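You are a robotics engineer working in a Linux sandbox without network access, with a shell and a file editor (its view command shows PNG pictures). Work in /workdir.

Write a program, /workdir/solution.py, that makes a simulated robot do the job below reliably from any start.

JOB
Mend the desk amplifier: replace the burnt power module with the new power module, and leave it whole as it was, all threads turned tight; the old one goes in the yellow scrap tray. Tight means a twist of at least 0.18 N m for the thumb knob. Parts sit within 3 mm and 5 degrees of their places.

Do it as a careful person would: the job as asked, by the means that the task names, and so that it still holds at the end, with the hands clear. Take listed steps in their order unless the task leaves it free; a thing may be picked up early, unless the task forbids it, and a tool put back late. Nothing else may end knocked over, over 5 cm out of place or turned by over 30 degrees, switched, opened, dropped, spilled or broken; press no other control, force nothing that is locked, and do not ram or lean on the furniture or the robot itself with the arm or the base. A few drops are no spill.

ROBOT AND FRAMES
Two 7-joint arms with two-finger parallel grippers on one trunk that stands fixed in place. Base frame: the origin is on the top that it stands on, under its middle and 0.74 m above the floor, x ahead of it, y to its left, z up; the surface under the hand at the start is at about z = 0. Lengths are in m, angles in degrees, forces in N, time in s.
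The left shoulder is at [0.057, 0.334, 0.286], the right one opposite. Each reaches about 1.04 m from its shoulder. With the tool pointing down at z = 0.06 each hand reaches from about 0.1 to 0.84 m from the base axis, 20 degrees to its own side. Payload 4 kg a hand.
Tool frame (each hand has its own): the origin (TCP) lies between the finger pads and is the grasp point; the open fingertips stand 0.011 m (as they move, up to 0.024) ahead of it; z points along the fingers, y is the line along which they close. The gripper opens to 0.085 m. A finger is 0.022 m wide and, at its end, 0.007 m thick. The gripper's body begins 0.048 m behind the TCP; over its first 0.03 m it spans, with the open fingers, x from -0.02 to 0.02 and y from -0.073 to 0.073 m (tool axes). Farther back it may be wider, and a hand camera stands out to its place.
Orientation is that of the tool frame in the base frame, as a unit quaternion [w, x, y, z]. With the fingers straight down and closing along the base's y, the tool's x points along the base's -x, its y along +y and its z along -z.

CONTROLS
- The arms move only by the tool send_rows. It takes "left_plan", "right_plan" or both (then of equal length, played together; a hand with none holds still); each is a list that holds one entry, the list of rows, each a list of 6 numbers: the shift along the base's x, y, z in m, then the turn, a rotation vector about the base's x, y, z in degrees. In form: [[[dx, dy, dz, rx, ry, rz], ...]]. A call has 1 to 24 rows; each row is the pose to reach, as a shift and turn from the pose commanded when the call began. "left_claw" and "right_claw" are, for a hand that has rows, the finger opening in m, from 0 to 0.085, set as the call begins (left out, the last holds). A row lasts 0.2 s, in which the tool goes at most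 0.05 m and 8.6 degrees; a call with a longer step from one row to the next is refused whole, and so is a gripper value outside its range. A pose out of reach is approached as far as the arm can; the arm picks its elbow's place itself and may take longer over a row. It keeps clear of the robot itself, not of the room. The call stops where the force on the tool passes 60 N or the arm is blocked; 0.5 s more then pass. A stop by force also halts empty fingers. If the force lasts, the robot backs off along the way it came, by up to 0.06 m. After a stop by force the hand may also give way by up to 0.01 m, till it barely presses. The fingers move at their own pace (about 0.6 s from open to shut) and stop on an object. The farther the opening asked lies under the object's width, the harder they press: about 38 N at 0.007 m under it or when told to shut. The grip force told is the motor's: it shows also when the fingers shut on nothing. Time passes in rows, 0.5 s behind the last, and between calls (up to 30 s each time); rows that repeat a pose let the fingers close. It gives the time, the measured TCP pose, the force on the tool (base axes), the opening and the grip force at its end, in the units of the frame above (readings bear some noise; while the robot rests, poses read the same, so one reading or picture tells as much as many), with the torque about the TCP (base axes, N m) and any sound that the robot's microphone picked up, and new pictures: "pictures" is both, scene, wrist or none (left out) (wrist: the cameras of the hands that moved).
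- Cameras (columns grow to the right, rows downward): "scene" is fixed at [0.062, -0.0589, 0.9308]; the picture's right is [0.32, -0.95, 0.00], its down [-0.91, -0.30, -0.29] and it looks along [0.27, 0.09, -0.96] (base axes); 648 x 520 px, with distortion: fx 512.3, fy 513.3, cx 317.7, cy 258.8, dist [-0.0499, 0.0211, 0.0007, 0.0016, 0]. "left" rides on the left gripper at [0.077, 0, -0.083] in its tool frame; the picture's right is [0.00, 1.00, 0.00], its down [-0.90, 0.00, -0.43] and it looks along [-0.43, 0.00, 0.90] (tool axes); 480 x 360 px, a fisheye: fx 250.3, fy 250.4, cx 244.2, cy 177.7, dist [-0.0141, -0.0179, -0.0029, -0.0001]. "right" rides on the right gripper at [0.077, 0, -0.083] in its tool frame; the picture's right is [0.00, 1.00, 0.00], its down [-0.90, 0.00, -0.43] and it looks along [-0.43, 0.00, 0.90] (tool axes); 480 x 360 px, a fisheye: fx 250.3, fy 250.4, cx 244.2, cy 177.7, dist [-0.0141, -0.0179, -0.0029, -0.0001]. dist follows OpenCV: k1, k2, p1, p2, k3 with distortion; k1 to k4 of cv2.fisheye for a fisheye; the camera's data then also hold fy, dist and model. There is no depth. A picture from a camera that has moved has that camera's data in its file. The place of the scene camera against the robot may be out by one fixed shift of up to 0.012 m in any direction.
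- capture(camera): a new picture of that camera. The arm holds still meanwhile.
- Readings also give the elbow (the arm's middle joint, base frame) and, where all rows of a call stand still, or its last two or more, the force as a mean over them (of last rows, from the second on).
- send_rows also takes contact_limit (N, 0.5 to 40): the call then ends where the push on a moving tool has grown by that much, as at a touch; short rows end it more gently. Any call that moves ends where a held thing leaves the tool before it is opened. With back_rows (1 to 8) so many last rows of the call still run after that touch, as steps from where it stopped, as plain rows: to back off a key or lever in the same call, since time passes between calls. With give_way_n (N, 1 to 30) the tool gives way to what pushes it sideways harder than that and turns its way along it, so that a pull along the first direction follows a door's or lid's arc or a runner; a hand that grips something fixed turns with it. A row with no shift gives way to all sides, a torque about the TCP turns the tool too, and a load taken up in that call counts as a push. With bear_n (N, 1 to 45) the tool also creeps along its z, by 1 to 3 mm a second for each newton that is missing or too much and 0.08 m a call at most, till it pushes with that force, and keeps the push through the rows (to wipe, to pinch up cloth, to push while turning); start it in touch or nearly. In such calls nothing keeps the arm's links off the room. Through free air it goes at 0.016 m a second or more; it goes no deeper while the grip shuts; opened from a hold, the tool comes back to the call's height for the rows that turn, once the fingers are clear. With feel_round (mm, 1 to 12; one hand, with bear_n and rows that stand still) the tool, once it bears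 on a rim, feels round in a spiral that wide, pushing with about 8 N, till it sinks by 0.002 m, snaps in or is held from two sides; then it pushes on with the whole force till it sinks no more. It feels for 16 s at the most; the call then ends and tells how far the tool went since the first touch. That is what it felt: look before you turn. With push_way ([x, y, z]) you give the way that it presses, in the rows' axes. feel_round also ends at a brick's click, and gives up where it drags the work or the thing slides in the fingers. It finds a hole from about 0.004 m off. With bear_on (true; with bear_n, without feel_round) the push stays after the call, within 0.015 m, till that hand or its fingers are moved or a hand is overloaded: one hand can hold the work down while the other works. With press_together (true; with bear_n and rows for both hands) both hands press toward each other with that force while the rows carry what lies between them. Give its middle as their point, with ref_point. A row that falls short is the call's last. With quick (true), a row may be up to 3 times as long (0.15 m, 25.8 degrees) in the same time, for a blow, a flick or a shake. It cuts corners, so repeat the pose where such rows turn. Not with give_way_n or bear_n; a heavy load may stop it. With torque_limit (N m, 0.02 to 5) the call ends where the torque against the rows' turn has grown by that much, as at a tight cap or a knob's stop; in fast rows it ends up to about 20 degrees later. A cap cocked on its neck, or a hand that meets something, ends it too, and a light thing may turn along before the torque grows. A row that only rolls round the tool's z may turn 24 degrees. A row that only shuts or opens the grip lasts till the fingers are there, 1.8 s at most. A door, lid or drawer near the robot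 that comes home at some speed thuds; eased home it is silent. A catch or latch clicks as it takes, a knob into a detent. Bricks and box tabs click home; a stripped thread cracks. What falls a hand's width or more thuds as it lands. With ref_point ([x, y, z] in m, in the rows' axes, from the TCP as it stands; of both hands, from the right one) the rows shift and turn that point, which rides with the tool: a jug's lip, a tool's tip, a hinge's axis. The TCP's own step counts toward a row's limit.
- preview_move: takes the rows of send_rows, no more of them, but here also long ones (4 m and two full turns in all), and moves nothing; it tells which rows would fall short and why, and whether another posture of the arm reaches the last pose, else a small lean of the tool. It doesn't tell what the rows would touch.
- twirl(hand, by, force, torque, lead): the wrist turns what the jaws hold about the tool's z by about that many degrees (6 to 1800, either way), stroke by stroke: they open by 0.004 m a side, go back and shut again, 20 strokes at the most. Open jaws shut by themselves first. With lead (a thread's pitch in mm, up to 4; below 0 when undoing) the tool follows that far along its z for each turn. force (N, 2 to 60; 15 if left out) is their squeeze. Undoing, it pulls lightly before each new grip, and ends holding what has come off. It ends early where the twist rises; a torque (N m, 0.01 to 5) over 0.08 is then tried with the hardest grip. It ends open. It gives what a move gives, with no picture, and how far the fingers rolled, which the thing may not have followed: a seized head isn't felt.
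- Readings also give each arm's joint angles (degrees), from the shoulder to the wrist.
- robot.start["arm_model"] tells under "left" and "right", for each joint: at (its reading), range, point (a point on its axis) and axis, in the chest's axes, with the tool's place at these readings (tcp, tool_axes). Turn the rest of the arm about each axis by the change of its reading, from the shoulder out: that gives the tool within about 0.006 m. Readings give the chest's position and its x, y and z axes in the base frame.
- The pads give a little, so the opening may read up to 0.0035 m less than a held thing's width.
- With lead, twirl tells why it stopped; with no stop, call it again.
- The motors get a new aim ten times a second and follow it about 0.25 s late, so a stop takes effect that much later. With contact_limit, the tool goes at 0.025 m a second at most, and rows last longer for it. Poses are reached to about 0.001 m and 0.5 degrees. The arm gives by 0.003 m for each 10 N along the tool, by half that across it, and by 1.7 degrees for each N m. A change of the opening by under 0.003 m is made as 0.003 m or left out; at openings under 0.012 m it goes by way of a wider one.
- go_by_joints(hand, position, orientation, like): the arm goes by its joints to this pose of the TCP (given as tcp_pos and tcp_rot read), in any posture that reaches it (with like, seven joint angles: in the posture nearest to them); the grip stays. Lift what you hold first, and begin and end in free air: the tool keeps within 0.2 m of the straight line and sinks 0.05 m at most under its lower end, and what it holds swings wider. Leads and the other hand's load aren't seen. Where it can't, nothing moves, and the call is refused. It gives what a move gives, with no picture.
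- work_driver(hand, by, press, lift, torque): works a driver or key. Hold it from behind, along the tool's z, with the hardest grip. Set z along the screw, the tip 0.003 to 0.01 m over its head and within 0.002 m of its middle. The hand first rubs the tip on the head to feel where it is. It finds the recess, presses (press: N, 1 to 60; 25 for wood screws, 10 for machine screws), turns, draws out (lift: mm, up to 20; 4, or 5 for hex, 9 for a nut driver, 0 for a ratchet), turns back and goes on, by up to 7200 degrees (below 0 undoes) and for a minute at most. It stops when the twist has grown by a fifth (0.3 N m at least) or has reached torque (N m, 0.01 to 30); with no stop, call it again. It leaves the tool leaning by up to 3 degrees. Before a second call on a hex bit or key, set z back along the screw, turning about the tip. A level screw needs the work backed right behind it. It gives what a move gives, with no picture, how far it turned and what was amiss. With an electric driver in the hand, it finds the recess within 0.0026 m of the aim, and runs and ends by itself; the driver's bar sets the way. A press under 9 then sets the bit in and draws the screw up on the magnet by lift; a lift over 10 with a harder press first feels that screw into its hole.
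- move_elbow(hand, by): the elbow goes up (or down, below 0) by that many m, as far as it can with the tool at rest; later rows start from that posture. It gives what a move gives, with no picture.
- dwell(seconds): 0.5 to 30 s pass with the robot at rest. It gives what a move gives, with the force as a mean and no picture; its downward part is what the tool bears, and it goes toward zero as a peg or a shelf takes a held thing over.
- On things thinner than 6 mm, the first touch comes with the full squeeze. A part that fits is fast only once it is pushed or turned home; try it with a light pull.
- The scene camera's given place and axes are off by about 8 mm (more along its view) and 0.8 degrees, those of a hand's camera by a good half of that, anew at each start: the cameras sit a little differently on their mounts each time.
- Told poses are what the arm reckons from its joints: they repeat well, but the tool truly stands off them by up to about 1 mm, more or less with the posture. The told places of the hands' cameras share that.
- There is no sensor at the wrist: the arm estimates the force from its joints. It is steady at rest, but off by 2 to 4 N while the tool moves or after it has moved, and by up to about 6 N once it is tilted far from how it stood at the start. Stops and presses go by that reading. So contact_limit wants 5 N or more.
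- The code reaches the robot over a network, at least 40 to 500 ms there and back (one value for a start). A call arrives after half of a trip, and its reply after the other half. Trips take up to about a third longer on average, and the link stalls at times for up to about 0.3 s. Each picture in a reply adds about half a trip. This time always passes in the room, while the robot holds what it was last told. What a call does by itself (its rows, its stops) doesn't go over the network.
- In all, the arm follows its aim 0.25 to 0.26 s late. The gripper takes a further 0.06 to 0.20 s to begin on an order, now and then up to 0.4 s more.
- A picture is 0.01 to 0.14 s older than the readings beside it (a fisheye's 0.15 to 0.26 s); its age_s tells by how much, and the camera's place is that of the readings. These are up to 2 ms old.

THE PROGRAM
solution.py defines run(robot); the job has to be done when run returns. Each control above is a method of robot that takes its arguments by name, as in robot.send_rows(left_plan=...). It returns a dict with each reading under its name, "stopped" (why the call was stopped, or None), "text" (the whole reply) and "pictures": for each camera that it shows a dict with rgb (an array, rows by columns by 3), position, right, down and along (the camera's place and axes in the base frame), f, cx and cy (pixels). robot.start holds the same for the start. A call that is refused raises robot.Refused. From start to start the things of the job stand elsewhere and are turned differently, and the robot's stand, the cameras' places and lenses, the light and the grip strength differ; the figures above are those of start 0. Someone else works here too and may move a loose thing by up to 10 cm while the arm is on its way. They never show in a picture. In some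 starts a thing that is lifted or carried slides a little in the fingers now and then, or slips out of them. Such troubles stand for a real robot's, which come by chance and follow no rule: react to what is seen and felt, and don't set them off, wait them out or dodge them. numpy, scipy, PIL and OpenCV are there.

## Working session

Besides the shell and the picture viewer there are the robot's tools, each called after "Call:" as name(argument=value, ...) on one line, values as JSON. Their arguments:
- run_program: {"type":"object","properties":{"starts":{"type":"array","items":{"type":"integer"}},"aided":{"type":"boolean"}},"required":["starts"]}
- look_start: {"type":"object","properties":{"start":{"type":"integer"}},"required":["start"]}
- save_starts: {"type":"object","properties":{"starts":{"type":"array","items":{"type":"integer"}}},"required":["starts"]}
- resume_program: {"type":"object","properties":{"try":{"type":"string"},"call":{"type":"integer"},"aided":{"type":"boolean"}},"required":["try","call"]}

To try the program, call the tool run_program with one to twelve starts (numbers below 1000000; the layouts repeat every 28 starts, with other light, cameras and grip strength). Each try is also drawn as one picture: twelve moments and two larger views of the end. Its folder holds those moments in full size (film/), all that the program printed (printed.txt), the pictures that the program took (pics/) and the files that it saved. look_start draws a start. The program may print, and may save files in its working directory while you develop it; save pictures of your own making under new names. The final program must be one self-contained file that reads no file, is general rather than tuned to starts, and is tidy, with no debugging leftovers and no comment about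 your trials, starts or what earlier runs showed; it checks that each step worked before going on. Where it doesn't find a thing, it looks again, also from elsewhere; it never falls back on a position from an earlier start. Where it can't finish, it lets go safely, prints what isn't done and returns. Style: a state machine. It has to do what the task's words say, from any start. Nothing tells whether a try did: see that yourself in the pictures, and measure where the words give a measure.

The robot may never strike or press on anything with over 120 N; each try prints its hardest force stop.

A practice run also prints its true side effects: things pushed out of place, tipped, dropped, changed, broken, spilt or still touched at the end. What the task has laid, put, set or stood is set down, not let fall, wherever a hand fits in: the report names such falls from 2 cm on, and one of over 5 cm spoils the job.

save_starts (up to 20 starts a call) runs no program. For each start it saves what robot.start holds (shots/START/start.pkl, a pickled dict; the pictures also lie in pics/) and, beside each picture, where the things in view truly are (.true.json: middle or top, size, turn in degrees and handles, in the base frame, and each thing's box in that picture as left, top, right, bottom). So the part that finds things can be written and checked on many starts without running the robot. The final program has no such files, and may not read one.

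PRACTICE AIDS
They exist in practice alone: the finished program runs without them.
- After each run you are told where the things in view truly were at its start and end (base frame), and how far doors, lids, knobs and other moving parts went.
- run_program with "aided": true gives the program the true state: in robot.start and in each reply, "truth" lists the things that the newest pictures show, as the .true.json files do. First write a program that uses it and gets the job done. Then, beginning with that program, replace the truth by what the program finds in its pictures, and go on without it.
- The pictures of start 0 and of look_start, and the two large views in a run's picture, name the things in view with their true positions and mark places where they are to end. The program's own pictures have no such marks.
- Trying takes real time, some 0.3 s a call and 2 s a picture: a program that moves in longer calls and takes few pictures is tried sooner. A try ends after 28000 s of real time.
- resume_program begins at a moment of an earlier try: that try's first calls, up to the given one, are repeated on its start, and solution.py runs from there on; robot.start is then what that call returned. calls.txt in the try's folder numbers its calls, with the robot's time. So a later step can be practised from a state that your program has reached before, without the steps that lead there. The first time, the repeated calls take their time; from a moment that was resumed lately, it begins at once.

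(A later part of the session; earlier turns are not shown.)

```bash
cd /workdir && cat dev/src/20_view.py dev/src/22_things.py
```

```text
# ---------------------------------------------------------------- seeing

def hidden_by(eye, points, pose, solids, margin=0.0):
    """Which points the solids, taken as boxes in the pose's frame, hide from the eye."""
    back = inverse(pose)
    start = placed(back, eye)
    ray = placed(back, points) - start
    ray[np.abs(ray) < 1e-9] = 1e-9
    hidden = np.zeros(len(ray), bool)
    for solid in solids:
        a, b = (solid.low - margin - start) / ray, (solid.high + margin - start) / ray
        enter, leave = np.minimum(a, b).max(axis=1), np.maximum(a, b).min(axis=1)
        hidden |= (enter < leave) & (enter < 0.995) & (leave > 0)
    return hidden


class View:
    """A picture from a hand's fisheye camera."""

    def __init__(self, picture, hand):
        self.hand, self.tool = hand, hand.pose
        self.rgb = np.asarray(picture["rgb"], np.float32)
        self.focal = np.array([picture["f"], picture["fy"]])
        self.centre = np.array([picture["cx"], picture["cy"]])
        self.bend = picture["dist"]
        half, tip = hand.opening / 2, fingertip_lead(hand.opening)
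        self.gripper = [Solid((-0.04, 0.028), 0.06, (-0.2, -0.048))]
        for side in (-1, 1):
            for x, inner, outer, front in ((0.014, -0.003, 0.011, 0.002), (0.02, -0.001, 0.02, -0.025),
                                           (0.022, -0.001, 0.075 - half, -0.04)):
                y = sorted((side * (half + inner), side * (half + outer)))
                self.gripper.append(Solid(x, y, (-0.08, tip + front)))
        self.load = hand.load
        self.load_pose = None if hand.load is None else hand.load.pose

    @property
    def camera(self):
        return self.tool @ self.hand.lens

    def pixels(self, points, camera=None):
        x, y, z = placed(inverse(self.camera if camera is None else camera), points).T
        off_axis = np.maximum(np.hypot(x, y), 1e-9)
        angle = np.arctan2(off_axis, z)
        radius = angle * (1 + sum(k * angle ** (2 * n + 2) for n, k in enumerate(self.bend)))
        return self.centre + self.focal * np.column_stack([x, y]) * (radius / off_axis)[:, None]

    def shows(self, points, owner=None):
        """Which points are in the picture, and not behind the gripper or a load other than their owner."""
        camera, spots = self.camera, self.pixels(points)
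        height, width = self.rgb.shape[:2]
        seen = np.all((spots > 4) & (spots < [width - 5, height - 5]), axis=1)
        seen &= unit(points - camera[:3, 3]) @ camera[:3, 2] > math.cos(math.radians(56))
        seen &= ~hidden_by(camera[:3, 3], points, self.tool, self.gripper)
        if self.load not in (None, owner):
            seen &= ~hidden_by(camera[:3, 3], points, self.load_pose, self.load.parts, 0.002)
        return seen

    def colours(self, spots):
        """Colours at a two-dimensional array of picture places."""
        return cv2.remap(self.rgb, spots.astype(np.float32), None, cv2.INTER_CUBIC, borderMode=cv2.BORDER_REPLICATE)


STEP, LINE = 0, 1
BRIGHT, DARK_BLUE = (0.7, 0.3, 0.0), (0.0, -0.4, -0.6)
NOT_RED, NOT_DARK_RED = (-1.0, 0.8, 0.2), (-0.6, 1.0, 0.0)


def marks(points, outward, colour, kind=STEP, drop=0.0):
    """Rows that describe an edge: where it runs, and that this mix of colours rises outward or peaks on it.

    With a drop the edge is that of a wall so high: seen from outside, the wall's foot makes the outline.
    """
    points = np.asarray(points, float)
    rest = np.broadcast_to([*colour, kind, drop], (len(points), 5))
    return np.hstack([points, np.broadcast_to(outward, points.shape), rest])


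def straight(a, b, colour, kind=STEP, drop=0.0, spacing=0.003):
    """An edge from a to b; outward is to its right, seen from above."""
    way = np.subtract(b, a)
    count = max(2, round(np.linalg.norm(way) / spacing))
    points = a + way * np.linspace(0.5 / count, 1 - 0.5 / count, count)[:, None]
    return marks(points, unit(np.cross(way, [0, 0, 1])), colour, kind, drop)


def rectangle(half_x, half_y, z, colour, kind=STEP, drop=0.0, spacing=0.003, middle=(0, 0)):
    corners = np.array([(1, -1, 0), (1, 1, 0), (-1, 1, 0), (-1, -1, 0)]) * [half_x, half_y, 0] + [*middle, z]
    ends = [(a + 0.002 * unit(b - a), b - 0.002 * unit(b - a)) for a, b in zip(corners, np.roll(corners, -1, 0))]
    return np.vstack([straight(a, b, colour, kind, drop, spacing) for a, b in ends])


def circle(radius, z, colour, drop=0.0, count=24, middle=(0, 0)):
    angles = np.linspace(0, 2 * np.pi, count, endpoint=False)
    outward = np.column_stack([np.cos(angles), np.sin(angles), np.zeros(count)])
    return marks(radius * outward + [*middle, z], outward, colour, drop=drop)


@dataclass
class Match:
    """Edge points of a thing, and where a picture shows them."""
    view: View
    points: np.ndarray
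    spots: np.ndarray
    normals: np.ndarray
    expected: int

    def misses(self, pose, camera=None):
        return np.sum((self.view.pixels(placed(pose, self.points), camera) - self.spots) * self.normals, axis=1)


def support_of(misses, matches):
    """The share of the edge points in view that lie where they should."""
    return np.sum(np.abs(misses) < 0.9) / max(sum(match.expected for match in matches), 12)


def match_edges(view, thing, edges, pose, reach):
    """Search the picture across each edge, up to reach pixels from where the pose puts it."""
    eye = view.camera[:3, 3]
    points, outward = edges[:, :3].copy(), edges[:, 3:6]
    facing = np.sum((placed(inverse(pose), eye) - points) * outward, axis=1) > 0
    points[:, 2] -= edges[:, 10] * facing
    world = placed(pose, points)
    seen = view.shows(world, thing) & ~hidden_by(eye, world, pose, thing.screens)
    edges, points, outward, world = edges[seen], points[seen], outward[seen], world[seen]
    if not len(points):
        return Match(view, points, np.zeros((0, 2)), np.zeros((0, 2)), 0)
    spots = view.pixels(world)
    along = unit(view.pixels(placed(pose, points + 5e-4 * np.cross([0, 0, 1], outward))) - spots)
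    normals = along[:, ::-1] * [1, -1]
    normals *= np.sign(np.sum((view.pixels(placed(pose, points + 5e-4 * outward)) - spots) * normals, axis=1))[:, None]
    taps = np.arange(-3.5, 3.6, 0.5)
    offsets = np.arange(-reach - 4, reach + 4.1, 0.5)
    across = spots[:, None] + offsets[:, None] * normals[:, None]
    colours = sum(view.colours(across + shift * along[:, None]) for shift in (-1.2, 0, 1.2)) / 3
    windows = np.lib.stride_tricks.sliding_window_view(np.einsum("nkc,nc->nk", colours, edges[:, 6:9]), len(taps), 1)
    bell = np.exp(-taps ** 2 / 2)
    step, line = taps * bell, (1 - taps ** 2) * bell
    line -= line.mean()
    kernels = np.array([2 * kernel / np.abs(kernel).sum() for kernel in (step, line)])
    response = np.einsum("nkt,nt->nk", windows, kernels[edges[:, 9].astype(int)])
    offsets = offsets[len(taps) // 2 + 1:-(len(taps) // 2 + 1)]
    before, middle, after = response[:, :-2], response[:, 1:-1], response[:, 2:]
    peaks = np.where((middle > before) & (middle >= after), middle, 0) * np.exp(-(offsets / reach) ** 2)
    pick = np.arange(len(points)), peaks.argmax(axis=1)
    found = (peaks[pick] > 0) & (middle[pick] > 1.5 + 0.025 * colours.mean(axis=(1, 2)))
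    curve = np.minimum(before[pick] - 2 * middle[pick] + after[pick], -1e-6)
    offset = offsets[pick[1]] + 0.25 * (before[pick] - after[pick]) / curve
    return Match(view, points[found], (spots + offset[:, None] * normals)[found], normals[found], len(points))


def solve_robustly(misses, spread, scale, guess=None):
    """Parameters that bring the misses (pixels) to zero; they are expected within spread of zero."""
    spread = np.asarray(spread, float)
    units = np.zeros(len(spread)) if guess is None else guess / spread
    now = misses(units * spread)
    slopes = np.column_stack([(misses((units + 1e-3 * row) * spread) - now) * 1e3 for row in np.eye(len(spread))])
    base = now - slopes @ units
    for width in scale * np.array([8, 4, 2, 1, 1, 1]):
        weights = 1 / (1 + ((base + slopes @ units) / width) ** 2) ** 2
        weighted = slopes.T * weights
        units = np.linalg.solve(weighted @ slopes + np.eye(len(spread)), -weighted @ base)
    return units * spread


ON_GROUND = (0.03, 0.03, 5e-4, 1e-3, 1e-3, 30)
ROUGHLY_ON_GROUND = (0.03, 0.03, 0.008, 0.6, 0.6, 30)
WIDE, NARROW = (10, 5, 2.5, 1.5), (3, 2, 1.5)       # pixels to search, round after round


def fit_pose(views, thing, pose, spread, reaches, pivot=None, step=(0,) * 6):
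    """Refine a thing's pose on its edges; gives the pose and the share of edges that bear it out.

    The spread tells how freely it may shift along and turn about the pivot's axes; the search begins a step away.
    """
    pivot = levelled(pose, pose[2, 3]) if pivot is None else pivot
    rest = inverse(pivot) @ pose

    def moved(by):
        return pivot @ twist(by) @ rest

    def misses(by):
        trial = moved(by)
        return np.concatenate([match.misses(trial) for match in matches])

    step = np.array(step, float)
    for reach in reaches:
        edges = thing.outline if reach > 3 else thing.edges
        matches = [match_edges(view, thing, edges, moved(step), reach) for view in views]
        step = solve_robustly(misses, spread, 0.4 * reach, step)
    return moved(step), support_of(misses(step), matches)


def fit_lens(thing, stations):
    """How the camera truly sits on the hand, and the share of edges that bear it out.

    Each station is a rough pose of the thing, and views of it between which the hand only turned about its axis.
    """
    lens = stations[0][1][0].hand.lens
    spread = [0.006] * 3 + [0.6] * 3 + [0.02, 0.02, 5e-4, 0.2, 0.2, 10] * len(stations)
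    numbers, matches = [], []
    for number, (pose, views) in enumerate(stations):
        for view in views:
            own = fit_pose([view], thing, pose, ROUGHLY_ON_GROUND, (14, 8, 4, 2.5))[0]
            numbers.append(number)
            matches.append(match_edges(view, thing, thing.edges, own, 1.5))

    def misses(values):
        trial = lens @ twist(values[:6])
        poses = [pose @ twist(step) for (pose, _), step in zip(stations, values[6:].reshape(-1, 6))]
        return np.concatenate([match.misses(poses[number], match.view.tool @ trial)
                               for number, match in zip(numbers, matches)])

    values = None
    for scale in (6, 1.5, 0.7):
        values = solve_robustly(misses, spread, scale, values)
    return lens @ twist(values[:6]), support_of(misses(values), matches)


# ---------------------------------------------------------------- the things

MOST_LEAN = 62
ALONG_Y = np.array([0.0, 1.0, 0.0])
FINGER_CORNERS = (-0.011, 0, 0.0225), (0.011, 0, 0.0225)


@dataclass(eq=False)
class Colour:
    """How telling a colour is, and the ranges in which it is brighter, bluer and greener than the table, as logs."""
    weight: float
    ranges: list


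@dataclass(eq=False)
class Grip:
    """The tool's pose in a thing's own frame, and the finger opening before and in the hold."""
    pose: np.ndarray
    opening: float
    width: float
    merit: float = 0.0


@dataclass(eq=False)
class Thing:
    """What a thing looks like, how it is held, and where it is."""
    name: str
    size: tuple                 # of the box that the arms keep out of
    parts: list                 # the solids that it is made of, from the foot up
    tint: tuple                 # mix of log colours that is 0 on the table and 1 or more on the thing
    level: float                # height at which that colour shows
    outline: np.ndarray
    details: np.ndarray = field(default_factory=lambda: np.zeros((0, 11)))
    screens: list = ()          # the parts that can hide its own edges
    period: float = 180         # the least turn after which it looks the same; 0 if it is round
    grips: list = ()            # holds that serve for fitting it
    spare_grips: list = ()      # holds that only serve for shifting it
    rests: tuple = (0,)         # tilts about the fingers' closing line at which it may be let go on the table
    sides: tuple = ()           # tilts about its own y at which it lies on a side
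    most_tilt: float = 180      # how far it may be found tipped
    hover: float = 0.095        # the height of its foot at which it is carried
    stand_off: float = 0.0      # how far a hand that holds it must draw back to see beneath it
    carrier: object = None      # the thing or hand that it moves with
    offset: np.ndarray = field(default_factory=upright)     # its pose on the carrier, or else in the base frame
    lost: bool = True

    @property
    def edges(self):
        return np.vstack([self.outline, self.details])

    @property
    def box(self):
        return Solid(self.size[0] / 2, self.size[1] / 2, (0, self.size[2]))

    @property
    def main_part(self):
        return max(self.parts, key=lambda part: part.colour.weight)

    @property
    def pose(self):
        return self.offset if self.carrier is None else self.carrier.pose @ self.offset

    @property
    def astray(self):
        """True if it lies loose, but not upright on the table."""
        return self.carrier is None and (tilt_of(self.pose) > 1 or self.pose[2, 3] > 0.001)

    @property
    def base(self):
        return self.carrier if isinstance(self.carrier, Thing) else self

    def put(self, offset, carrier=None):
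        self.offset, self.carrier, self.lost = offset, carrier, False

    def seen_at(self, pose):
        """Take over a measured pose, with the turn nearest to the former one among those that look alike.

        A round thing that lies tipped is instead taken with its y level, since fingers close along that.
        """
        turn = wrapped(yaw_of(self.pose) - yaw_of(pose))
        if self.period:
            turn = self.period * round(turn / self.period)
        elif tilt_of(pose) > 1:
            turn = math.degrees(math.atan2(pose[2, 1], pose[2, 0]))
        pose = pose @ upright(yaw=turn)
        self.lost = False
        self.base.put(pose if self.carrier is None else pose @ inverse(self.offset))

    def middle(self, pose):
        return placed(pose, (0, 0, self.size[2] / 2))

    def bottom(self, pose):
        """The height of its lowest point in that pose."""
        return min(placed(pose, part.corners)[:, 2].min() for part in self.parts)

    def above_table(self, pose):
        return raised(pose, max(0, -self.bottom(pose)))

    def lying(self, tilt, axis=ALONG_Y):
        """Its pose with that tilt, on the table and with its middle above the origin."""
        pose = twist([0, 0, 0, *tilt * axis])
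        return upright(*-self.middle(pose)[:2], -self.bottom(pose)) @ pose

    def lift(self, pose=None):
        """How far it has to rise from this pose, or from where it is, to be carried."""
        return self.hover - self.bottom(self.pose if pose is None else pose)

    def ways_to_rest(self, offset):
        """Merits and poses in which a hand that holds it with that offset can lay it on the table at the origin."""
        closing, ways = unit(offset[1, :3] * [1, 1, 0]), []
        for tilt, axis in [(tilt, closing) for tilt in self.rests] + [(tilt, ALONG_Y) for tilt in self.sides]:
            pose = self.lying(tilt, axis)
            tool = pose @ inverse(offset)
            fingers_level = abs(tool[2, 1]) < 0.35
            if lean_of(tool) < MOST_LEAN and fingers_level and placed(tool, FINGER_CORNERS)[:, 2].min() > -0.003:
                ways.append((-0.003 * abs(tilt) - 0.001 * lean_of(tool), pose))
        return best_first(ways)

    def footprint(self):
        """Points spread over its foot."""
        x, y = (np.linspace(-side / 2, side / 2, 2 + int(side / 0.015)) for side in self.size[:2])
        return np.stack(np.meshgrid(x, y, [0.0]), axis=-1).reshape(-1, 3)

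    def balls(self, pose):
        """Balls along the rim of its foot, and one in its top."""
        half = np.array(self.size[:2]) / 2 - 0.005
        rim = rectangle(*half, 0.005, BRIGHT, spacing=0.015)[:, :3]
        corners = np.array([(1, 1, 0), (1, -1, 0), (-1, 1, 0), (-1, -1, 0)]) * [*half, 0] + [0, 0, 0.005]
        centres = placed(pose, np.vstack([rim, corners]))
        top = *placed(pose, self.parts[-1].middle), self.parts[-1].half.min()
        return np.vstack([np.column_stack([centres, np.full(len(centres), 0.005)]), top])


ACROSS_X, ACROSS_Y, ACROSS_Z = [(0, 0, 90), (0, 0, -90)], [(0, 0, 0), (0, 0, 180)], [(90, 0, 0), (-90, 0, 0)]


def pinches(point, turns, width, leans=range(-180, 180, 15), merit=0.0):
    """Holds with the ends of the pads on either side of a point, the hand leaning every way about the closing line."""
    return [Grip(twist([*point, *turn]) @ FACE_DOWN @ twist([0, 0, 0, 0, lean, 0])
                 @ upright(x=aside, z=0.004 - fingertip_lead(width)), width + 0.014, width, merit - abs(aside))
            for turn in turns for lean in leans for aside in (0, -0.007, 0.007)]


def walls(x, y, height):
    """Four walls, each pair of them filling that range on either side of the middle."""
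    return [wall for side in (-1, 1) for wall in (Solid(sorted(side * np.array(x)), y[1], (0, height)),
                                                  Solid(x[1], sorted(side * np.array(y)), (0, height)))]


YELLOW = (0.0, 1.4, -1.4)
LID_SEAT = upright(z=0.042)
KNOB_SEAT = upright(z=0.068)
THREAD_START = upright(z=0.0735)
MODULE_SEAT = upright(x=0.040, z=0.007)
WINDINGS = np.array([(x, y, 0.03) for x in (-0.056, -0.048, -0.04) for y in (-0.016, 0.016)])
TRAY_FLOOR = 0.004

BLACK = Colour(1.0, [(-9, -0.38), (-0.15, 0.32), (-0.2, 0.1)])
BLUE = Colour(1.0, [(-9, 9), (0.24, 9), (-0.15, 0.1)])
RED = Colour(1.0, [(-9, 9), (-9, 0.1), (-9, -0.1)])
DARK = Colour(0.4, [(-9, -0.42), (-9, 9), (-0.2, 0.12)])
GREY = Colour(0.3, [(-9, 9), (0.05, 0.4), (-0.2, 0.12)])


def make_case():
    capacitors = [circle(0.0065, 0.0325, (-1.0, 0.0, 0.0), count=14, middle=(-0.004, y)) for y in (-0.034, 0.034)]
    parts = [Solid(0.072, 0.052, (0, 0.008)), Solid(0.004, 0.004, (0, 0.08), rounded=True),
             Solid((-0.066, -0.03), 0.024, (0, 0.04)), *walls((0.07, 0.072), (0.05, 0.064), 0.0493),
             *(Solid((-0.011, 0.003), (y - 0.007, y + 0.007), (0, 0.0325), rounded=True) for y in (-0.034, 0.034))]
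    return Thing("amplifier", (0.15, 0.135, 0.082), parts, (-1.6, 1.2, -0.3), 0.045,
                 rectangle(0.0718, 0.0518, 0.0493, (1.0, 0.0, 0.0)), np.vstack(capacitors))


def make_lid():
    vents = [straight((side * 0.038, y, 0.0101), (side * 0.064, y, 0.0101), DARK_BLUE, LINE, spacing=0.006)
             for side in (-1, 1) for y in np.linspace(-0.036, 0.036, 10)]
    ridge = Solid(0.026, 0.045, (0.0095, 0.026), BLUE)
    parts = [Solid(0.069, 0.049, (0, 0.0065), BLUE), Solid(0.075, 0.055, (0.0065, 0.0095), BLUE), ridge]
    return Thing("lid", (0.15, 0.11, 0.026), parts, (-2.3, -0.3, 1.7), 0.013,
                 rectangle(0.075, 0.055, 0.0095, (1.0, 0.0, -0.85), drop=0.003), np.vstack(vents), screens=[ridge],
                 grips=[Grip(pointing_down(z=0.0325, yaw=yaw), 0.075, 0.052) for yaw in (90, -90)],
                 spare_grips=pinches((0, 0, 0.018), ACROSS_X, 0.052, range(-30, 31, 15)),
                 most_tilt=60, hover=0.12, stand_off=0.055)


def make_knob():
    parts = [Solid(0.009, 0.009, (0, 0.0048), BLACK, True), Solid(0.0139, 0.0139, (0.0048, 0.014), BLACK, True)]
    yaws = range(0, 360, 45)
    return Thing("thumb knob", (0.028, 0.028, 0.014), parts, (-0.2, -0.2, -0.2), 0.011,
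                 circle(0.0139, 0.014, (-0.3, 0.8, 0.5), drop=0.0092, count=36), circle(0.003, 0.014, BRIGHT, count=14),
                 period=0, grips=[Grip(pointing_down(z=0.0245, yaw=yaw), 0.05, 0.0272) for yaw in yaws],
                 spare_grips=pinches((0, 0, 0.007), [(0, 0, yaw) for yaw in yaws], 0.0272),
                 rests=(*range(-45, 46, 15), -90, 90, 180), sides=(90,))


def make_module(name, board, soot=()):
    fins = [straight((x, -0.017, 0.035), (x, 0.009, 0.035), BRIGHT, LINE, spacing=0.004)
            for x in np.linspace(-0.0142, 0.0142, 7)]
    capacitors = [circle(0.0032, 0.021, np.negative(BRIGHT), count=10, middle=(x, 0.019)) for x in (-0.011, 0.011)]
    heat_sink = Solid(0.015, (-0.017, 0.009), (0.0106, 0.035), GREY)
    cans = [Solid((x - 0.004, x + 0.004), (0.015, 0.023), (0.0106, 0.021), DARK) for x in (-0.011, 0.011)]
    parts = [Solid((-0.0175, -0.0125), 0.018, (0, 0.009), DARK), Solid((0.0125, 0.0175), 0.0105, (0, 0.009), DARK),
             Solid(0.021, 0.027, (0.009, 0.0106), RED), *soot, *cans, heat_sink]
    spare_grips = pinches((0, -0.004, 0.0275), ACROSS_Y, 0.0258) + pinches((0, -0.004, 0.0275), ACROSS_X, 0.030)
    for point, turns, width in (((0, 0, 0.01), ACROSS_Y, 0.054), ((0, 0, 0.01), ACROSS_X, 0.042),
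                                *(((x, -0.004, 0.0175), ACROSS_Z, 0.035) for x in (-0.011, 0.011)),
                                *(((x, -0.025, 0.0098), ACROSS_Z, 0.0016) for x in (-0.014, 0.014))):
        spare_grips += pinches(point, turns, width, merit=-0.05)
    return Thing(name, (0.042, 0.054, 0.035), parts, (4.0, -5.0, 1.0), 0.011,
                 rectangle(0.021, 0.027, 0.01, board, drop=0.0007), np.vstack(fins + capacitors), screens=[heat_sink],
                 period=360, grips=[Grip(pointing_down(y=-0.004, z=0.046, yaw=yaw), 0.046, 0.0258) for yaw in (0, 180)],
                 spare_grips=spare_grips, rests=(*range(-30, 31, 15), 180), sides=(-103, 103))


def make_burnt_module():
    soot = Solid((-0.019, 0.011), (-0.003, 0.027), (0.0105, 0.0106), DARK, True)
    return make_module("burnt module", NOT_DARK_RED, [soot])


def make_tray():
    parts = [Solid(0.06, 0.05, (0, TRAY_FLOOR)), *walls((0.057, 0.06), (0.047, 0.05), 0.024)]
    return Thing("scrap tray", (0.12, 0.10, 0.04), parts, YELLOW, 0.02,
                 rectangle(0.0597, 0.0497, 0.024, (-0.3, -0.5, 1.0), drop=0.0045))
```

```bash
cd /workdir && cat dev/src/24_find.py dev/src/26_fallen.py
```

```text
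# ---------------------------------------------------------------- finding

class Grid:
    """Square cells over a part of the table."""

    def __init__(self, middle, half, cell):
        self.cell = cell
        x, y = (centre + np.arange(-reach, reach, cell) for centre, reach in zip(middle, half))
        self.points = np.stack(np.meshgrid(x, y, [0.0], indexing="ij"), axis=-1)[:, :, 0]

    def project(self, view, height):
        """The view's log colours at the cells, lifted to that height, and which cells it shows."""
        points = self.points.reshape(-1, 3) + [0, 0, height]
        colours = view.colours(view.pixels(points).reshape(*self.points.shape[:2], 2))
        return log_colour(colours), view.shows(points).reshape(self.points.shape[:2])

    def covered_by(self, pose, size, margin=0.0):
        return np.all(np.abs(placed(inverse(pose), self.points)[..., :2]) < np.array(size[:2]) / 2 + margin, axis=2)

    def read(self, values, points):
        index = np.rint((points[..., :2] - self.points[0, 0, :2]) / self.cell).astype(int)
        index = np.clip(index, 0, np.array(values.shape) - 1)
        return values[index[..., 0], index[..., 1]]


WORK_AREA = Grid((0.17, 0.0), (0.15, 0.3), 0.01)
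GROUND = Grid((0.2, 0.0), (0.36, 0.48), 0.003)


def log_colour(colours):
    return np.log(np.maximum(colours, 0) + 8)


def table_colour(view):
    """The log colour of the bare table: the brighter part of what the view shows of the work area."""
    logs, seen = WORK_AREA.project(view, 0.0)
    logs = logs[seen] if seen.sum() > 60 else log_colour(view.rgb[:180:6, ::6]).reshape(-1, 3)
    brightness = logs.mean(axis=1)
    low, high = np.percentile(brightness, [45, 85])
    return np.median(logs[(brightness >= low) & (brightness <= high)], axis=0)


def template(thing, yaw, cell):
    """Weights that reward the thing's colour on its foot and any other in a band around it."""
    half = np.array(thing.size[:2]) / 2 if thing.period == 0 else np.abs(thing.outline[:, :2]).max(axis=0)
    band = 0.008 + 0.15 * half.min()
    count = int(np.hypot(*(half + band)) / cell)
    steps = np.arange(-count, count + 1) * cell
    points = placed(upright(yaw=-yaw), np.stack(np.meshgrid(steps, steps, [0.0], indexing="ij"), axis=-1)[:, :, 0])
    if thing.period == 0:
        beyond = np.linalg.norm(points, axis=2) - half[0]
    else:
        beyond = (np.abs(points[..., :2]) - half).max(axis=2)
    inside, around = beyond < 0, (beyond > 0.001) & (beyond < band)
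    return np.float32(0.5 * inside / inside.sum() - 0.5 * around / around.sum())


def likely_poses(thing, views, grid, height, barred, count=4):
    """The places where the colours best fit the thing's shape, each with a score of at most 1."""
    total, seen_by = 0.0, 0
    for view in views:
        logs, seen = grid.project(view, height + thing.level)
        total = total + seen * (2 * np.clip((logs - table_colour(view)) @ thing.tint, 0, 1) - 1)
        seen_by = seen_by + seen
    likeness = np.float32(total / np.maximum(seen_by, 1))
    yaws = np.arange(0, 180, 6) if thing.period else [0]
    scores = np.array([cv2.filter2D(likeness, -1, template(thing, yaw, grid.cell), borderType=cv2.BORDER_CONSTANT)
                       for yaw in yaws])
    best = np.where(barred, -1, scores.max(axis=0))
    for _ in range(count):
        cell = np.unravel_index(best.argmax(), best.shape)
        if best[cell] < 0.12:
            return
        yield upright(*grid.points[cell][:2], height, yaws[scores[:, cell[0], cell[1]].argmax()]), best[cell]
        best[np.linalg.norm(grid.points - grid.points[cell], axis=2) < 0.7 * thing.size[0]] = -1


def share_tinted(view, points, tint):
    """The share of the points that are in view and have that tint."""
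    logs = log_colour(view.colours(view.pixels(points)[None])[0]) - table_colour(view)
    return float(np.mean(np.clip(logs @ tint, 0, 1) * view.shows(points)))


def share_shown(view, thing, pose):
    return view.shows(placed(pose, thing.edges[:, :3])).mean()


def fit_near(thing, view, guess, turns=(0,)):
    """The best fit near the guess, tried with these turns; height and tilt stay as they are."""
    spread = ON_GROUND if view.hand.calibrated else ROUGHLY_ON_GROUND
    fits = [fit_pose([view], thing, guess @ upright(yaw=turn), spread, reaches)
            for turn in turns for reaches in (WIDE, NARROW)]
    pose, support = max(fits, key=lambda fit: fit[1] - 2e-4 * turned_apart(fit[0], guess))
    return slid_to(guess, pose), support


def turns_to_try(thing):
    """Colour alone gives the turn of a small thing only roughly, and not which end is which."""
    return [turn + half for turn in (0, -20, 20, 90) for half in (0, 180)] if thing.period == 360 else [0]


def find(thing, views, grid, height, barred):
    """The pose at which these views show the thing standing at that height, and the share of edges for it."""
    best, best_merit = (None, 0.0), 0.0
    for guess, score in likely_poses(thing, views, grid, height, barred):
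        shares = [share_shown(view, thing, guess) for view in views]
        for index in np.argsort(shares)[::-1][:4]:
            if shares[index] > 0.45:
                pose, support = fit_near(thing, views[index], guess, turns_to_try(thing))
                merit = score + support * math.sqrt(shares[index])
                possible = apart(pose, guess) < 0.025 and not grid.read(barred, pose[:3, 3])
                if possible and support > 0.55 and merit > best_merit:
                    best, best_merit = (pose, support), merit
    return best


IN_FINGERS = (3e-4, 2e-4, 0.004, 0.3, 2.0, 0.3)
PADS = upright(z=0.017)


def fit_load(view, thing, gripped):
    """The offset in the tool of a thing that was gripped with that offset and may since have slid and tipped."""
    fits = [fit_pose([view], thing, view.tool @ gripped, IN_FINGERS, NARROW, view.tool @ PADS, (0, 0, slide, 0, 0, 0))
            for slide in np.arange(-0.002, 0.0125, 0.002)]
    pose, support = max(fits, key=lambda fit: fit[1] - 10 * np.linalg.norm(fit[0][:3, 3] - thing.pose[:3, 3]))
    return inverse(view.tool) @ pose, support


def open_ground(views, things):
    """For each cell of GROUND, its distance to the nearest spot not seen to be bare table or one of the things."""
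    known = np.any([GROUND.covered_by(thing.pose, thing.size, 0.03) for thing in things], axis=0)
    bare = known.copy()
    disc = cv2.getStructuringElement(cv2.MORPH_ELLIPSE, (7, 7))
    for view in views:
        logs, seen = GROUND.project(view, 0.0)
        logs = cv2.GaussianBlur(logs - table_colour(view), (0, 0), 0.7).astype(np.float32)
        brightness = logs.mean(axis=2)
        plain = np.abs(logs - brightness[..., None]).max(axis=2) < 0.06
        plain &= cv2.morphologyEx(brightness, cv2.MORPH_GRADIENT, np.ones((3, 3))) < 0.11
        plain &= brightness > -0.8
        labels = cv2.connectedComponents(cv2.erode(np.uint8(plain & seen | known), disc), connectivity=4)[1]
        bare |= cv2.dilate(np.uint8(np.isin(labels, labels[known & (labels > 0)])), disc) > 0
    inside, outside = (cv2.distanceTransform(np.uint8(mask), cv2.DIST_L2, 5) for mask in (bare, ~bare))
    return (inside - outside) * GROUND.cell


# ---------------------------------------------------------------- finding what has fallen

SHADES = np.array([(1 / 3, 1 / 3, 1 / 3), (-1, 0, 1), (-0.5, 1, -0.5)])
SHADE_BLUR = np.array([0.2, 0.06, 0.06])
DEEPEST_SHADOW = -0.75
LEAST_AGREEMENT = 0.27
ANY_WAY, ALONG_TABLE = np.ones(6), np.array([1, 1, 0, 0, 0, 1])


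def likeness(view, grid, height, colour, room):
    """How well the cells have that colour at that height, from its weight down to minus that.

    It is 0 where a cell is out of view or hidden, or where another thing or the background accounts for the colour.
    """
    logs, seen = grid.project(view, height)
    shades = (logs - table_colour(view)) @ SHADES.T
    light = cv2.morphologyEx(shades[..., 0], cv2.MORPH_CLOSE, np.ones([1 + 2 * int(0.018 / grid.cell)] * 2))
    shades[..., 0] -= np.maximum(light, DEEPEST_SHADOW)
    low, high = np.transpose(colour.ranges)
    within = np.clip((np.minimum(shades - low, high - shades) / SHADE_BLUR).min(axis=2), -1, 1)
    eye, points = view.camera[:3, 3], grid.points + [0, 0, height]
    has, lacks = seen & (within > 0), seen & (within < 0)
    behind = eye + (points - eye) * eye[2] / (eye[2] - height)
    has &= GROUND.read(room.open_ground, behind) > -0.003
    unmet = has.copy()
    for other in sorted(room.things, key=lambda other: -other.pose[2, 3]):
        alike = [part for part in other.parts if part.colour in (colour, DARK, GREY)]
        has[unmet] &= ~hidden_by(eye, behind[unmet], other.pose, alike, 0.003)
        unmet[unmet] = ~hidden_by(eye, behind[unmet], other.pose, other.parts)
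        if grid is not GROUND:
            lacks[lacks] = ~hidden_by(eye, points[lacks], other.pose, other.parts)
    return np.float32(colour.weight * within * (has | lacks))


def likely_spots(thing, views, room, count=3):
    """Places at any height where the views agree that the thing's main colour stands out."""
    heights, width = np.arange(0.01, 0.09, 0.012), 0.33 * thing.size[0] / GROUND.cell
    scores = []
    for height in heights:
        maps = np.maximum([likeness(view, GROUND, height, thing.main_part.colour, room) for view in views], 0)
        agreed = np.median(maps, axis=0) + maps.min(axis=0)
        scores.append(cv2.GaussianBlur(agreed, (0, 0), width) - cv2.GaussianBlur(agreed, (0, 0), 2 * width))
    scores = np.where(room.off_table(GROUND), 0, scores)
    for _ in range(count):
        level, *cell = np.unravel_index(scores.argmax(), scores.shape)
        if scores.max() > 0.01:
            yield GROUND.points[tuple(cell)] + [0, 0, heights[level]]
        scores[:, np.linalg.norm(GROUND.points - GROUND.points[tuple(cell)], axis=2) < 0.8 * thing.size[0]] = 0


class Overlay:
    """Finds a thing's pose near a spot by painting its parts into the views until they agree best."""

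    def __init__(self, thing, views, spot, room):
        self.thing, self.spot, self.room = thing, spot, room
        self.grid = Grid(spot[:2], [0.8 * thing.size[0] + 0.02] * 2, 0.0005 + 0.01 * thing.size[0])
        self.eyes = np.array([view.camera[:3, 3] for view in views])
        self.maps = [[likeness(view, self.grid, spot[2], part.colour, room) for part in thing.parts] for view in views]
        self.chance = np.random.default_rng(0)

    def painted(self, pose):
        """For each view, the number of the part that shows in each cell, counted from 1."""
        hulls = []
        for part in self.thing.parts:
            rays = placed(pose, part.corners) - self.eyes[:, None]
            points = self.eyes[:, None] + rays * (self.spot[2] - self.eyes[:, None, 2:]) / rays[..., 2:]
            hulls.append(np.int32(16 * (points - self.grid.points[0, 0])[..., 1::-1] / self.grid.cell))
        for number, height in enumerate(placed(inverse(pose), self.eyes)[:, 2]):
            canvas = np.zeros(self.grid.points.shape[:2], np.uint8)
            for index in range(len(hulls))[::1 if height > 0.01 else -1]:
                cv2.fillConvexPoly(canvas, cv2.convexHull(hulls[index][number]), index + 1, shift=4)
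            yield canvas

    def gain(self, pose):
        """The sum of the likenesses under the painted parts."""
        return sum(np.choose(canvas, [0, *maps]).sum() for canvas, maps in zip(self.painted(pose), self.maps))

    def agreement(self, pose):
        """The share of the greatest gain that this pose has, less the share of its surroundings in the main colour."""
        weights = np.array([0, *(part.colour.weight for part in self.thing.parts)])
        most, around = 1e-9, []
        for canvas, maps in zip(self.painted(pose), self.maps):
            main = maps[self.thing.parts.index(self.thing.main_part)]
            most += weights[canvas].sum()
            around.append(main[(cv2.dilate(canvas, np.ones((13, 13))) > 0) & (canvas == 0)])
        return self.gain(pose) / most - np.mean(np.concatenate([[0], *around]) > 0)

    def improved(self, poses, freedom):
        """Better the poses by random steps, ever smaller ones on ever fewer; gives the best gain and its pose."""
        rated = [(self.gain(pose), pose) for pose in poses if tilt_of(pose) <= self.thing.most_tilt]
        full_step = freedom * np.repeat([0.004 + 0.05 * self.thing.size[0], 14], 3)
        for keep, steps, scale in ((60, 30, 1.0), (16, 70, 0.5), (5, 120, 0.25), (2, 200, 0.1)):
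            rated = best_first(rated)[:keep]
            for number in list(range(len(rated))) * steps:
                pose = rated[number][1]
                step = scale * full_step * self.chance.normal(size=6) * (self.chance.random(6) < 0.5)
                pivot = upright(*self.thing.middle(pose))
                trial = self.thing.above_table(pivot @ twist(step) @ inverse(pivot) @ pose)
                if tilt_of(trial) <= self.thing.most_tilt:
                    rated[number] = best_first([rated[number], (self.gain(trial), trial)])[0]
        return best_first(rated)[0]

    def best_pose(self):
        """The pose that agrees best, or one at rest on the bare table that does nearly as well."""
        thing, to_middle = self.thing, upright(z=-self.thing.size[2] / 2)
        turns = self.chance.normal(size=(2400, 4))
        turns[::4, :2] *= 0.05
        guesses = [frame(self.chance.normal(self.spot, 0.006), axes) @ to_middle
                   for axes in Rotation.from_quat(turns).as_matrix()]
        gain, pose = self.improved(map(thing.above_table, guesses), ANY_WAY)
        x, y, _ = thing.middle(pose)
        if all(other.box.distance((x, y, 0.003), other.pose) > 0 for other in self.room.things):
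            guesses = [upright(x, y, 0, yaw_of(pose) + turn) @ thing.lying(tilt)
                       for turn in range(0, 360, 90) for tilt in (0, 180, *thing.sides)]
            resting_gain, resting = self.improved(guesses, ALONG_TABLE)
            pose = resting if resting_gain > 0.88 * gain else pose
        return pose


def find_fallen(thing, views, spots, room):
    """Poses for a thing that lies anyhow near these spots, the best first; far from its last place, fewer count."""
    rated = []
    for pose in (Overlay(thing, views, spot, room).best_pose() for spot in spots):
        agreement = Overlay(thing, views, thing.middle(pose), room).agreement(pose)
        if not room.fills(thing.middle(pose)):
            rated.append((agreement / (1 + min(apart(pose, thing.pose), 0.25)), pose))
    return [pose for merit, pose in best_first(rated) if merit > LEAST_AGREEMENT]


def is_upside_down(thing, views):
    """Colours hardly tell on which face a round thing lies; True if it seemed upright but its edges do not fit that."""
    return not (thing.period or thing.astray) and fit_pose(views, thing, thing.pose, ON_GROUND, WIDE)[1] < 0.7
```

```bash
cd /workdir && cat dev/src/30_body.py
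```

```text
# ---------------------------------------------------------------- moving

LEAST_GAP = 0.006


class Link:
    """The robot and its latest reply."""

    def __init__(self, robot):
        self.robot, self.reply = robot, robot.start

    def call(self, control, **arguments):
        try:
            self.reply = getattr(self.robot, control)(**arguments)
        except self.robot.Refused as refusal:
            raise Refusal(f"{control} was refused: {refusal}") from None
        return self.reply


@dataclass
class Stance:
    """How well an arm can work somewhere, and the posture to begin from."""
    merit: float = -np.inf
    gap: float = -np.inf
    posture: np.ndarray = None

    @property
    def usable(self):
        return self.gap > LEAST_GAP


class Hand:
    """One arm with its gripper and camera."""

    MARGIN = np.array([0.02, 0.02, 0.02, 0.015, 0.015])
    ALLOWANCE = np.array([0.0, 0.0, 0.0, 0.0, 0.02])        # the gap to unknown clutter is reckoned cautiously
    SWIVELS = np.arange(-60.0, 61.0, 10.0)

    def __init__(self, link, room, name):
        self.link, self.room, self.name = link, room, name
        self.arm = Arm(link.reply, name)
        self.other = None
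        self.aim = self.pose            # the pose last commanded, from which rows count
        self.lens = None                # the camera's pose in the tool frame
        self.calibrated = False
        self.gripped, self.held_width = None, 0.0       # the load's offset and width when the fingers closed
        self.sounds = ""                # what was heard since the hand last rose
        self.chance = np.random.default_rng(0)

    def reading(self, what):
        return self.link.reply[f"{self.name}_{what}"]

    @property
    def pose(self):
        w, x, y, z = self.reading("tcp_rot")
        return frame(self.reading("tcp_pos"), Rotation.from_quat([x, y, z, w]).as_matrix())

    @property
    def posture(self):
        return np.array(self.reading("joint angles"))

    @property
    def parked_posture(self):
        return np.append(self.arm.parked()[:6], self.posture[6])

    @property
    def opening(self):
        return self.reading("gripper_width")

    @property
    def load(self):
        return next((thing for thing in self.room.things if thing.carrier is self), None)

    # Planning

    def gaps(self, postures, other_posture, opening=None, load=None, **circumstances):
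        """Clearances of this arm in these postures, with what it holds or would hold."""
        if load is None and self.load is not None:
            load = self.load.balls(self.load.offset)
        centres, radii = self.arm.balls(postures, self.opening if opening is None else opening, load)
        others, sizes = self.other.arm.balls(other_posture, self.other.opening)
        return self.room.clearances(centres, radii, (others[0], sizes), **circumstances)

    def _best_of(self, courses, **circumstances):
        """The best of several courses of postures, given as an array: stage, course, joint."""
        courses = np.array(courses)
        steady = np.all(np.abs(np.diff(courses, axis=0, prepend=courses[:1])) < 100, axis=(0, 2))
        courses = courses[:, steady & (self.arm.slack(courses).min(axis=0) > 0)]
        if not courses.size:
            return Stance()
        gaps = np.array([self.gaps(stage, self.other.parked_posture, **circumstances) for stage in courses]).min(axis=0)
        least = (gaps + self.ALLOWANCE).min(axis=1)
        slack = np.minimum(4 * self.arm.slack(courses), 165 - np.abs(courses[..., ::2]).max(axis=2)).min(axis=0)
        merit = np.minimum(gaps, 0.04).sum(axis=1) + 3 * np.minimum(least - 0.012, 0)
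        merit += 2e-3 * np.minimum(slack - 20, 0) - 1e-4 * np.abs(courses[..., 2]).mean(axis=0)
        best = merit.argmax()
        return Stance(merit[best], least[best], courses[0, best])

    def effort(self, stance):
        """What it takes from a stance's merit that this arm must get there and the other one out of the way."""
        moves = stance.posture - self.posture, self.other.parked_posture - self.other.posture
        return 1e-4 * np.abs(moves).max(axis=1).sum()

    def stance(self, goals, **circumstances):
        """How best to hold the elbow while the tool goes through these poses."""
        return self._best_of([self.arm.solve(goal, self.SWIVELS) for goal in goals], **circumstances)

    def twirl_stance(self, spot, rise, way, **circumstances):
        """How to begin above a spot so that the elbow stays clear through the half-turn strokes of a twirl."""
        stages = []
        for pose in (raised(spot, rise), spot):
            stages.append(self.arm.solve(pose, self.SWIVELS))
            stages[-1][:, 6] = -75 * way * self.arm.signs[6]
        stages = [stage[~np.isnan(stages).any(axis=(0, 2))] for stage in stages]
        if not stages[0].size:
            return Stance()
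        for _ in range(9):
            goals = self.arm.chain(stages[-1])[2] @ upright(yaw=20 * way)
            stages.append(self.arm.nearer(self.arm.nearer(stages[-1], goals)[0], goals)[0])
        return self._best_of(stages, **circumstances)

    def _detours(self, a, b, count=150):
        """Postures to go by: the tool pointing down between the two ends and, with empty fingers, any."""
        chance = self.chance
        share = chance.uniform(0, 1, (count, 1))
        between = a + share * (b - a)
        ends = self.arm.chain([a, b])[2][:, :3, 3]
        spots = ends[0] + share * (ends[1] - ends[0]) + chance.normal(0, 0.06, (count, 3))
        spots[:, 2] = ends[:, 2].min() + chance.uniform(0, 0.25 if self.load is None else 0.1, count)
        vias = self.arm.solve(np.array([pointing_down(*spot) for spot in spots]), chance.normal(0, 25, count))
        vias[:, 6] = between[:, 6]
        if self.load is None:
            vias = np.vstack([vias, between + chance.normal(0, 25, (count, 7))])
        vias = vias[self.arm.slack(vias) > 2]
        return vias[np.argsort(np.linalg.norm(vias - a, axis=1) + np.linalg.norm(vias - b, axis=1))]

    def plan(self, goal):
        """Postures that lead to the goal posture, nowhere much tighter than at the two ends."""
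        def gaps(postures):
            return self.gaps(postures, self.other.posture)

        def free(a, b):
            return bool(np.all(gaps(np.linspace(a, b, 2 + int(np.abs(b - a).max() / 3))) >= needed))

        here = self.posture
        for leeway in (0.003, 0.008):
            needed = np.minimum(self.MARGIN, gaps(np.array([here, goal])).min(axis=0)) - leeway
            if free(here, goal):
                return [goal]
            vias = self._detours(here, goal)
            firsts, lasts = [], []
            for via in vias[np.all(gaps(vias) >= needed, axis=1)][:80]:
                first, last = free(here, via), free(via, goal)
                if first and last:
                    return [via, goal]
                firsts += [via] * first
                lasts += [via] * last
            for first in firsts[:8]:
                for last in lasts[:8]:
                    if free(first, last):
                        return [first, last, goal]
        raise Blocked(f"the {self.name} arm has no free way")

    # Acting

    def travel(self, goal):
        """Go to a posture by the joints, once the other arm is out of the way."""
        self.other.park()
        self._follow(self.plan(goal))

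    def park(self):
        if np.abs(self.posture - self.parked_posture).max() > 8:
            self._follow(self.plan(self.parked_posture))

    def _follow(self, postures):
        for posture in postures:
            self._leg(self.posture, posture)

    def _leg(self, a, b, halvings=0):
        """One straight move of the joints, split where the tool would stray far from its own straight line."""
        tools = self.arm.chain(np.linspace(a, b, 11))[2]
        path = tools[:, :3, 3]
        stray = np.linalg.norm(path - np.linspace(path[0], path[-1], 11), axis=1).max()
        sag = min(path[0, 2], path[-1, 2]) - path[:, 2].min()
        if (stray < 0.13 and sag < 0.03) or halvings == 3:
            x, y, z, w = Rotation.from_matrix(tools[-1, :3, :3]).as_quat()
            try:
                reply = self.link.call("go_by_joints", hand=self.name, position=path[-1].tolist(),
                                       orientation=[w, x, y, z], like=b.tolist())
            except Refusal:
                if halvings == 3:
                    raise
            else:
                self.aim = self.pose if reply["stopped"] else tools[-1]
                self.check_load()
                if reply["stopped"]:
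                    raise Trouble(f"the {self.name} arm stopped on its way: {reply['stopped']}")
                return
        self._leg(a, (a + b) / 2, halvings + 1)
        self._leg((a + b) / 2, b, halvings + 1)

    def glide(self, goal, step=0.015, **options):
        """Move the tool in a straight line, by about that step for each row; gives why it stopped short, if it did."""
        start = self.aim
        turn = Rotation.from_matrix(goal[:3, :3] @ start[:3, :3].T).as_rotvec(degrees=True)
        shift = goal[:3, 3] - start[:3, 3]
        count = int(np.clip(math.ceil(max(np.linalg.norm(shift) / step, np.linalg.norm(turn) / 5)), 1, 24))
        rows = np.linspace(0, [*shift, *turn], count + 1)[1:]
        reply = self.link.call("send_rows", **{f"{self.name}_plan": [rows.tolist()]}, **options)
        stopped = reply["stopped"]
        self.sounds += str(reply.get("heard") or "")
        share = np.clip((self.pose - start)[:3, 3] @ shift / max(shift @ shift, 1e-12), 0, 1) if stopped else 1.0
        self.aim = frame(start[:3, 3] + share * shift, twist([0, 0, 0, *share * turn])[:3, :3] @ start[:3, :3])
        self.check_load()
        return stopped

    def reach(self, goal):
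        """Glide through free air, and make sure that the tool gets there."""
        for _ in range(3):
            stopped = self.glide(goal)
            miss = np.linalg.norm(self.pose[:3, 3] - goal[:3, 3])
            if not stopped and miss < 0.0018 and turned_apart(self.pose, goal) < 1:
                return
            self.aim = self.pose
            if stopped or miss > 0.01:
                raise Trouble(f"the {self.name} hand fell short: {stopped or 'out of reach'}")

    def lower(self, goal, force, step=0.0012):
        """Go down toward the goal until the push has grown by that force; True if the tool met something."""
        if self.glide(goal, step, contact_limit=force):
            return True
        short = self.pose[2, 3] - goal[2, 3]
        if short > 0.002:
            self.glide(raised(goal, short))
        return short > 0.002

    def rise(self, height, step=0.01):
        """Go straight up to that height of the TCP."""
        if self.aim[2, 3] < height - 0.002:
            self.glide(raised(self.aim, height - self.aim[2, 3]), step)
            self.sounds = ""

    def set_fingers(self, opening):
        if abs(opening - self.opening) > 0.003:
            self.glide(self.aim, **{f"{self.name}_claw": opening})

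    def take(self, thing, grip, pose):
        """Close the fingers on a thing that has this pose; they draw it to the middle between them."""
        self.set_fingers(max(grip.width - 0.012, 0.0))
        if abs(self.opening - grip.width) > 0.003:
            self.set_fingers(grip.opening)
            raise Trouble(f"the fingers did not close on the {thing.name} as they should")
        x, _, z = placed(inverse(self.pose), (pose @ grip.pose)[:3, 3])
        self.gripped, self.held_width = upright(x=x, z=z) @ inverse(grip.pose), self.opening
        thing.put(self.gripped, self)

    def let_go(self, offset, carrier=None):
        """Open the fingers on the load, which stays with that offset on that carrier."""
        self.load.put(offset, carrier)
        self.set_fingers(self.held_width + 0.018)

    def check_load(self):
        thing = self.load
        slipped = "left the tool" in (self.link.reply["stopped"] or "") or self.opening < self.held_width - 0.005
        if thing is not None and slipped:
            thing.put(levelled(thing.pose, 0.0))
            thing.lost = True
            raise Trouble(f"the {thing.name} slipped out of the fingers")

    def twirl(self, end, most, **options):
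        """Twirl for up to so many degrees; gives how far it went, and whether it stopped for the reason given."""
        rolled, stopped = 0.0, None
        while rolled < most and not stopped:
            reply = self.link.call("twirl", hand=self.name, **options)
            self.aim = self.pose
            rolled += abs(reply["fingers rolled"])
            stopped = reply["stopped"] or not reply["fingers rolled"] and "no progress"
        return rolled, end in (stopped or "")

    def look(self):
        """Take a picture, and note from it how the load sits in the fingers."""
        picture = self.link.robot.capture(camera=self.name)["pictures"][self.name]
        if self.lens is None:
            axes = Rotation.from_matrix(np.column_stack([picture[key] for key in ("right", "down", "along")]))
            self.lens = inverse(self.pose) @ frame(picture["position"], axes.as_matrix())
        view = View(picture, self)
        if self.load is not None:
            offset, support = fit_load(view, self.load, self.gripped)
            if support > 0.4:
                self.load.put(offset, self)
                view.load_pose = self.load.pose
        return view
```

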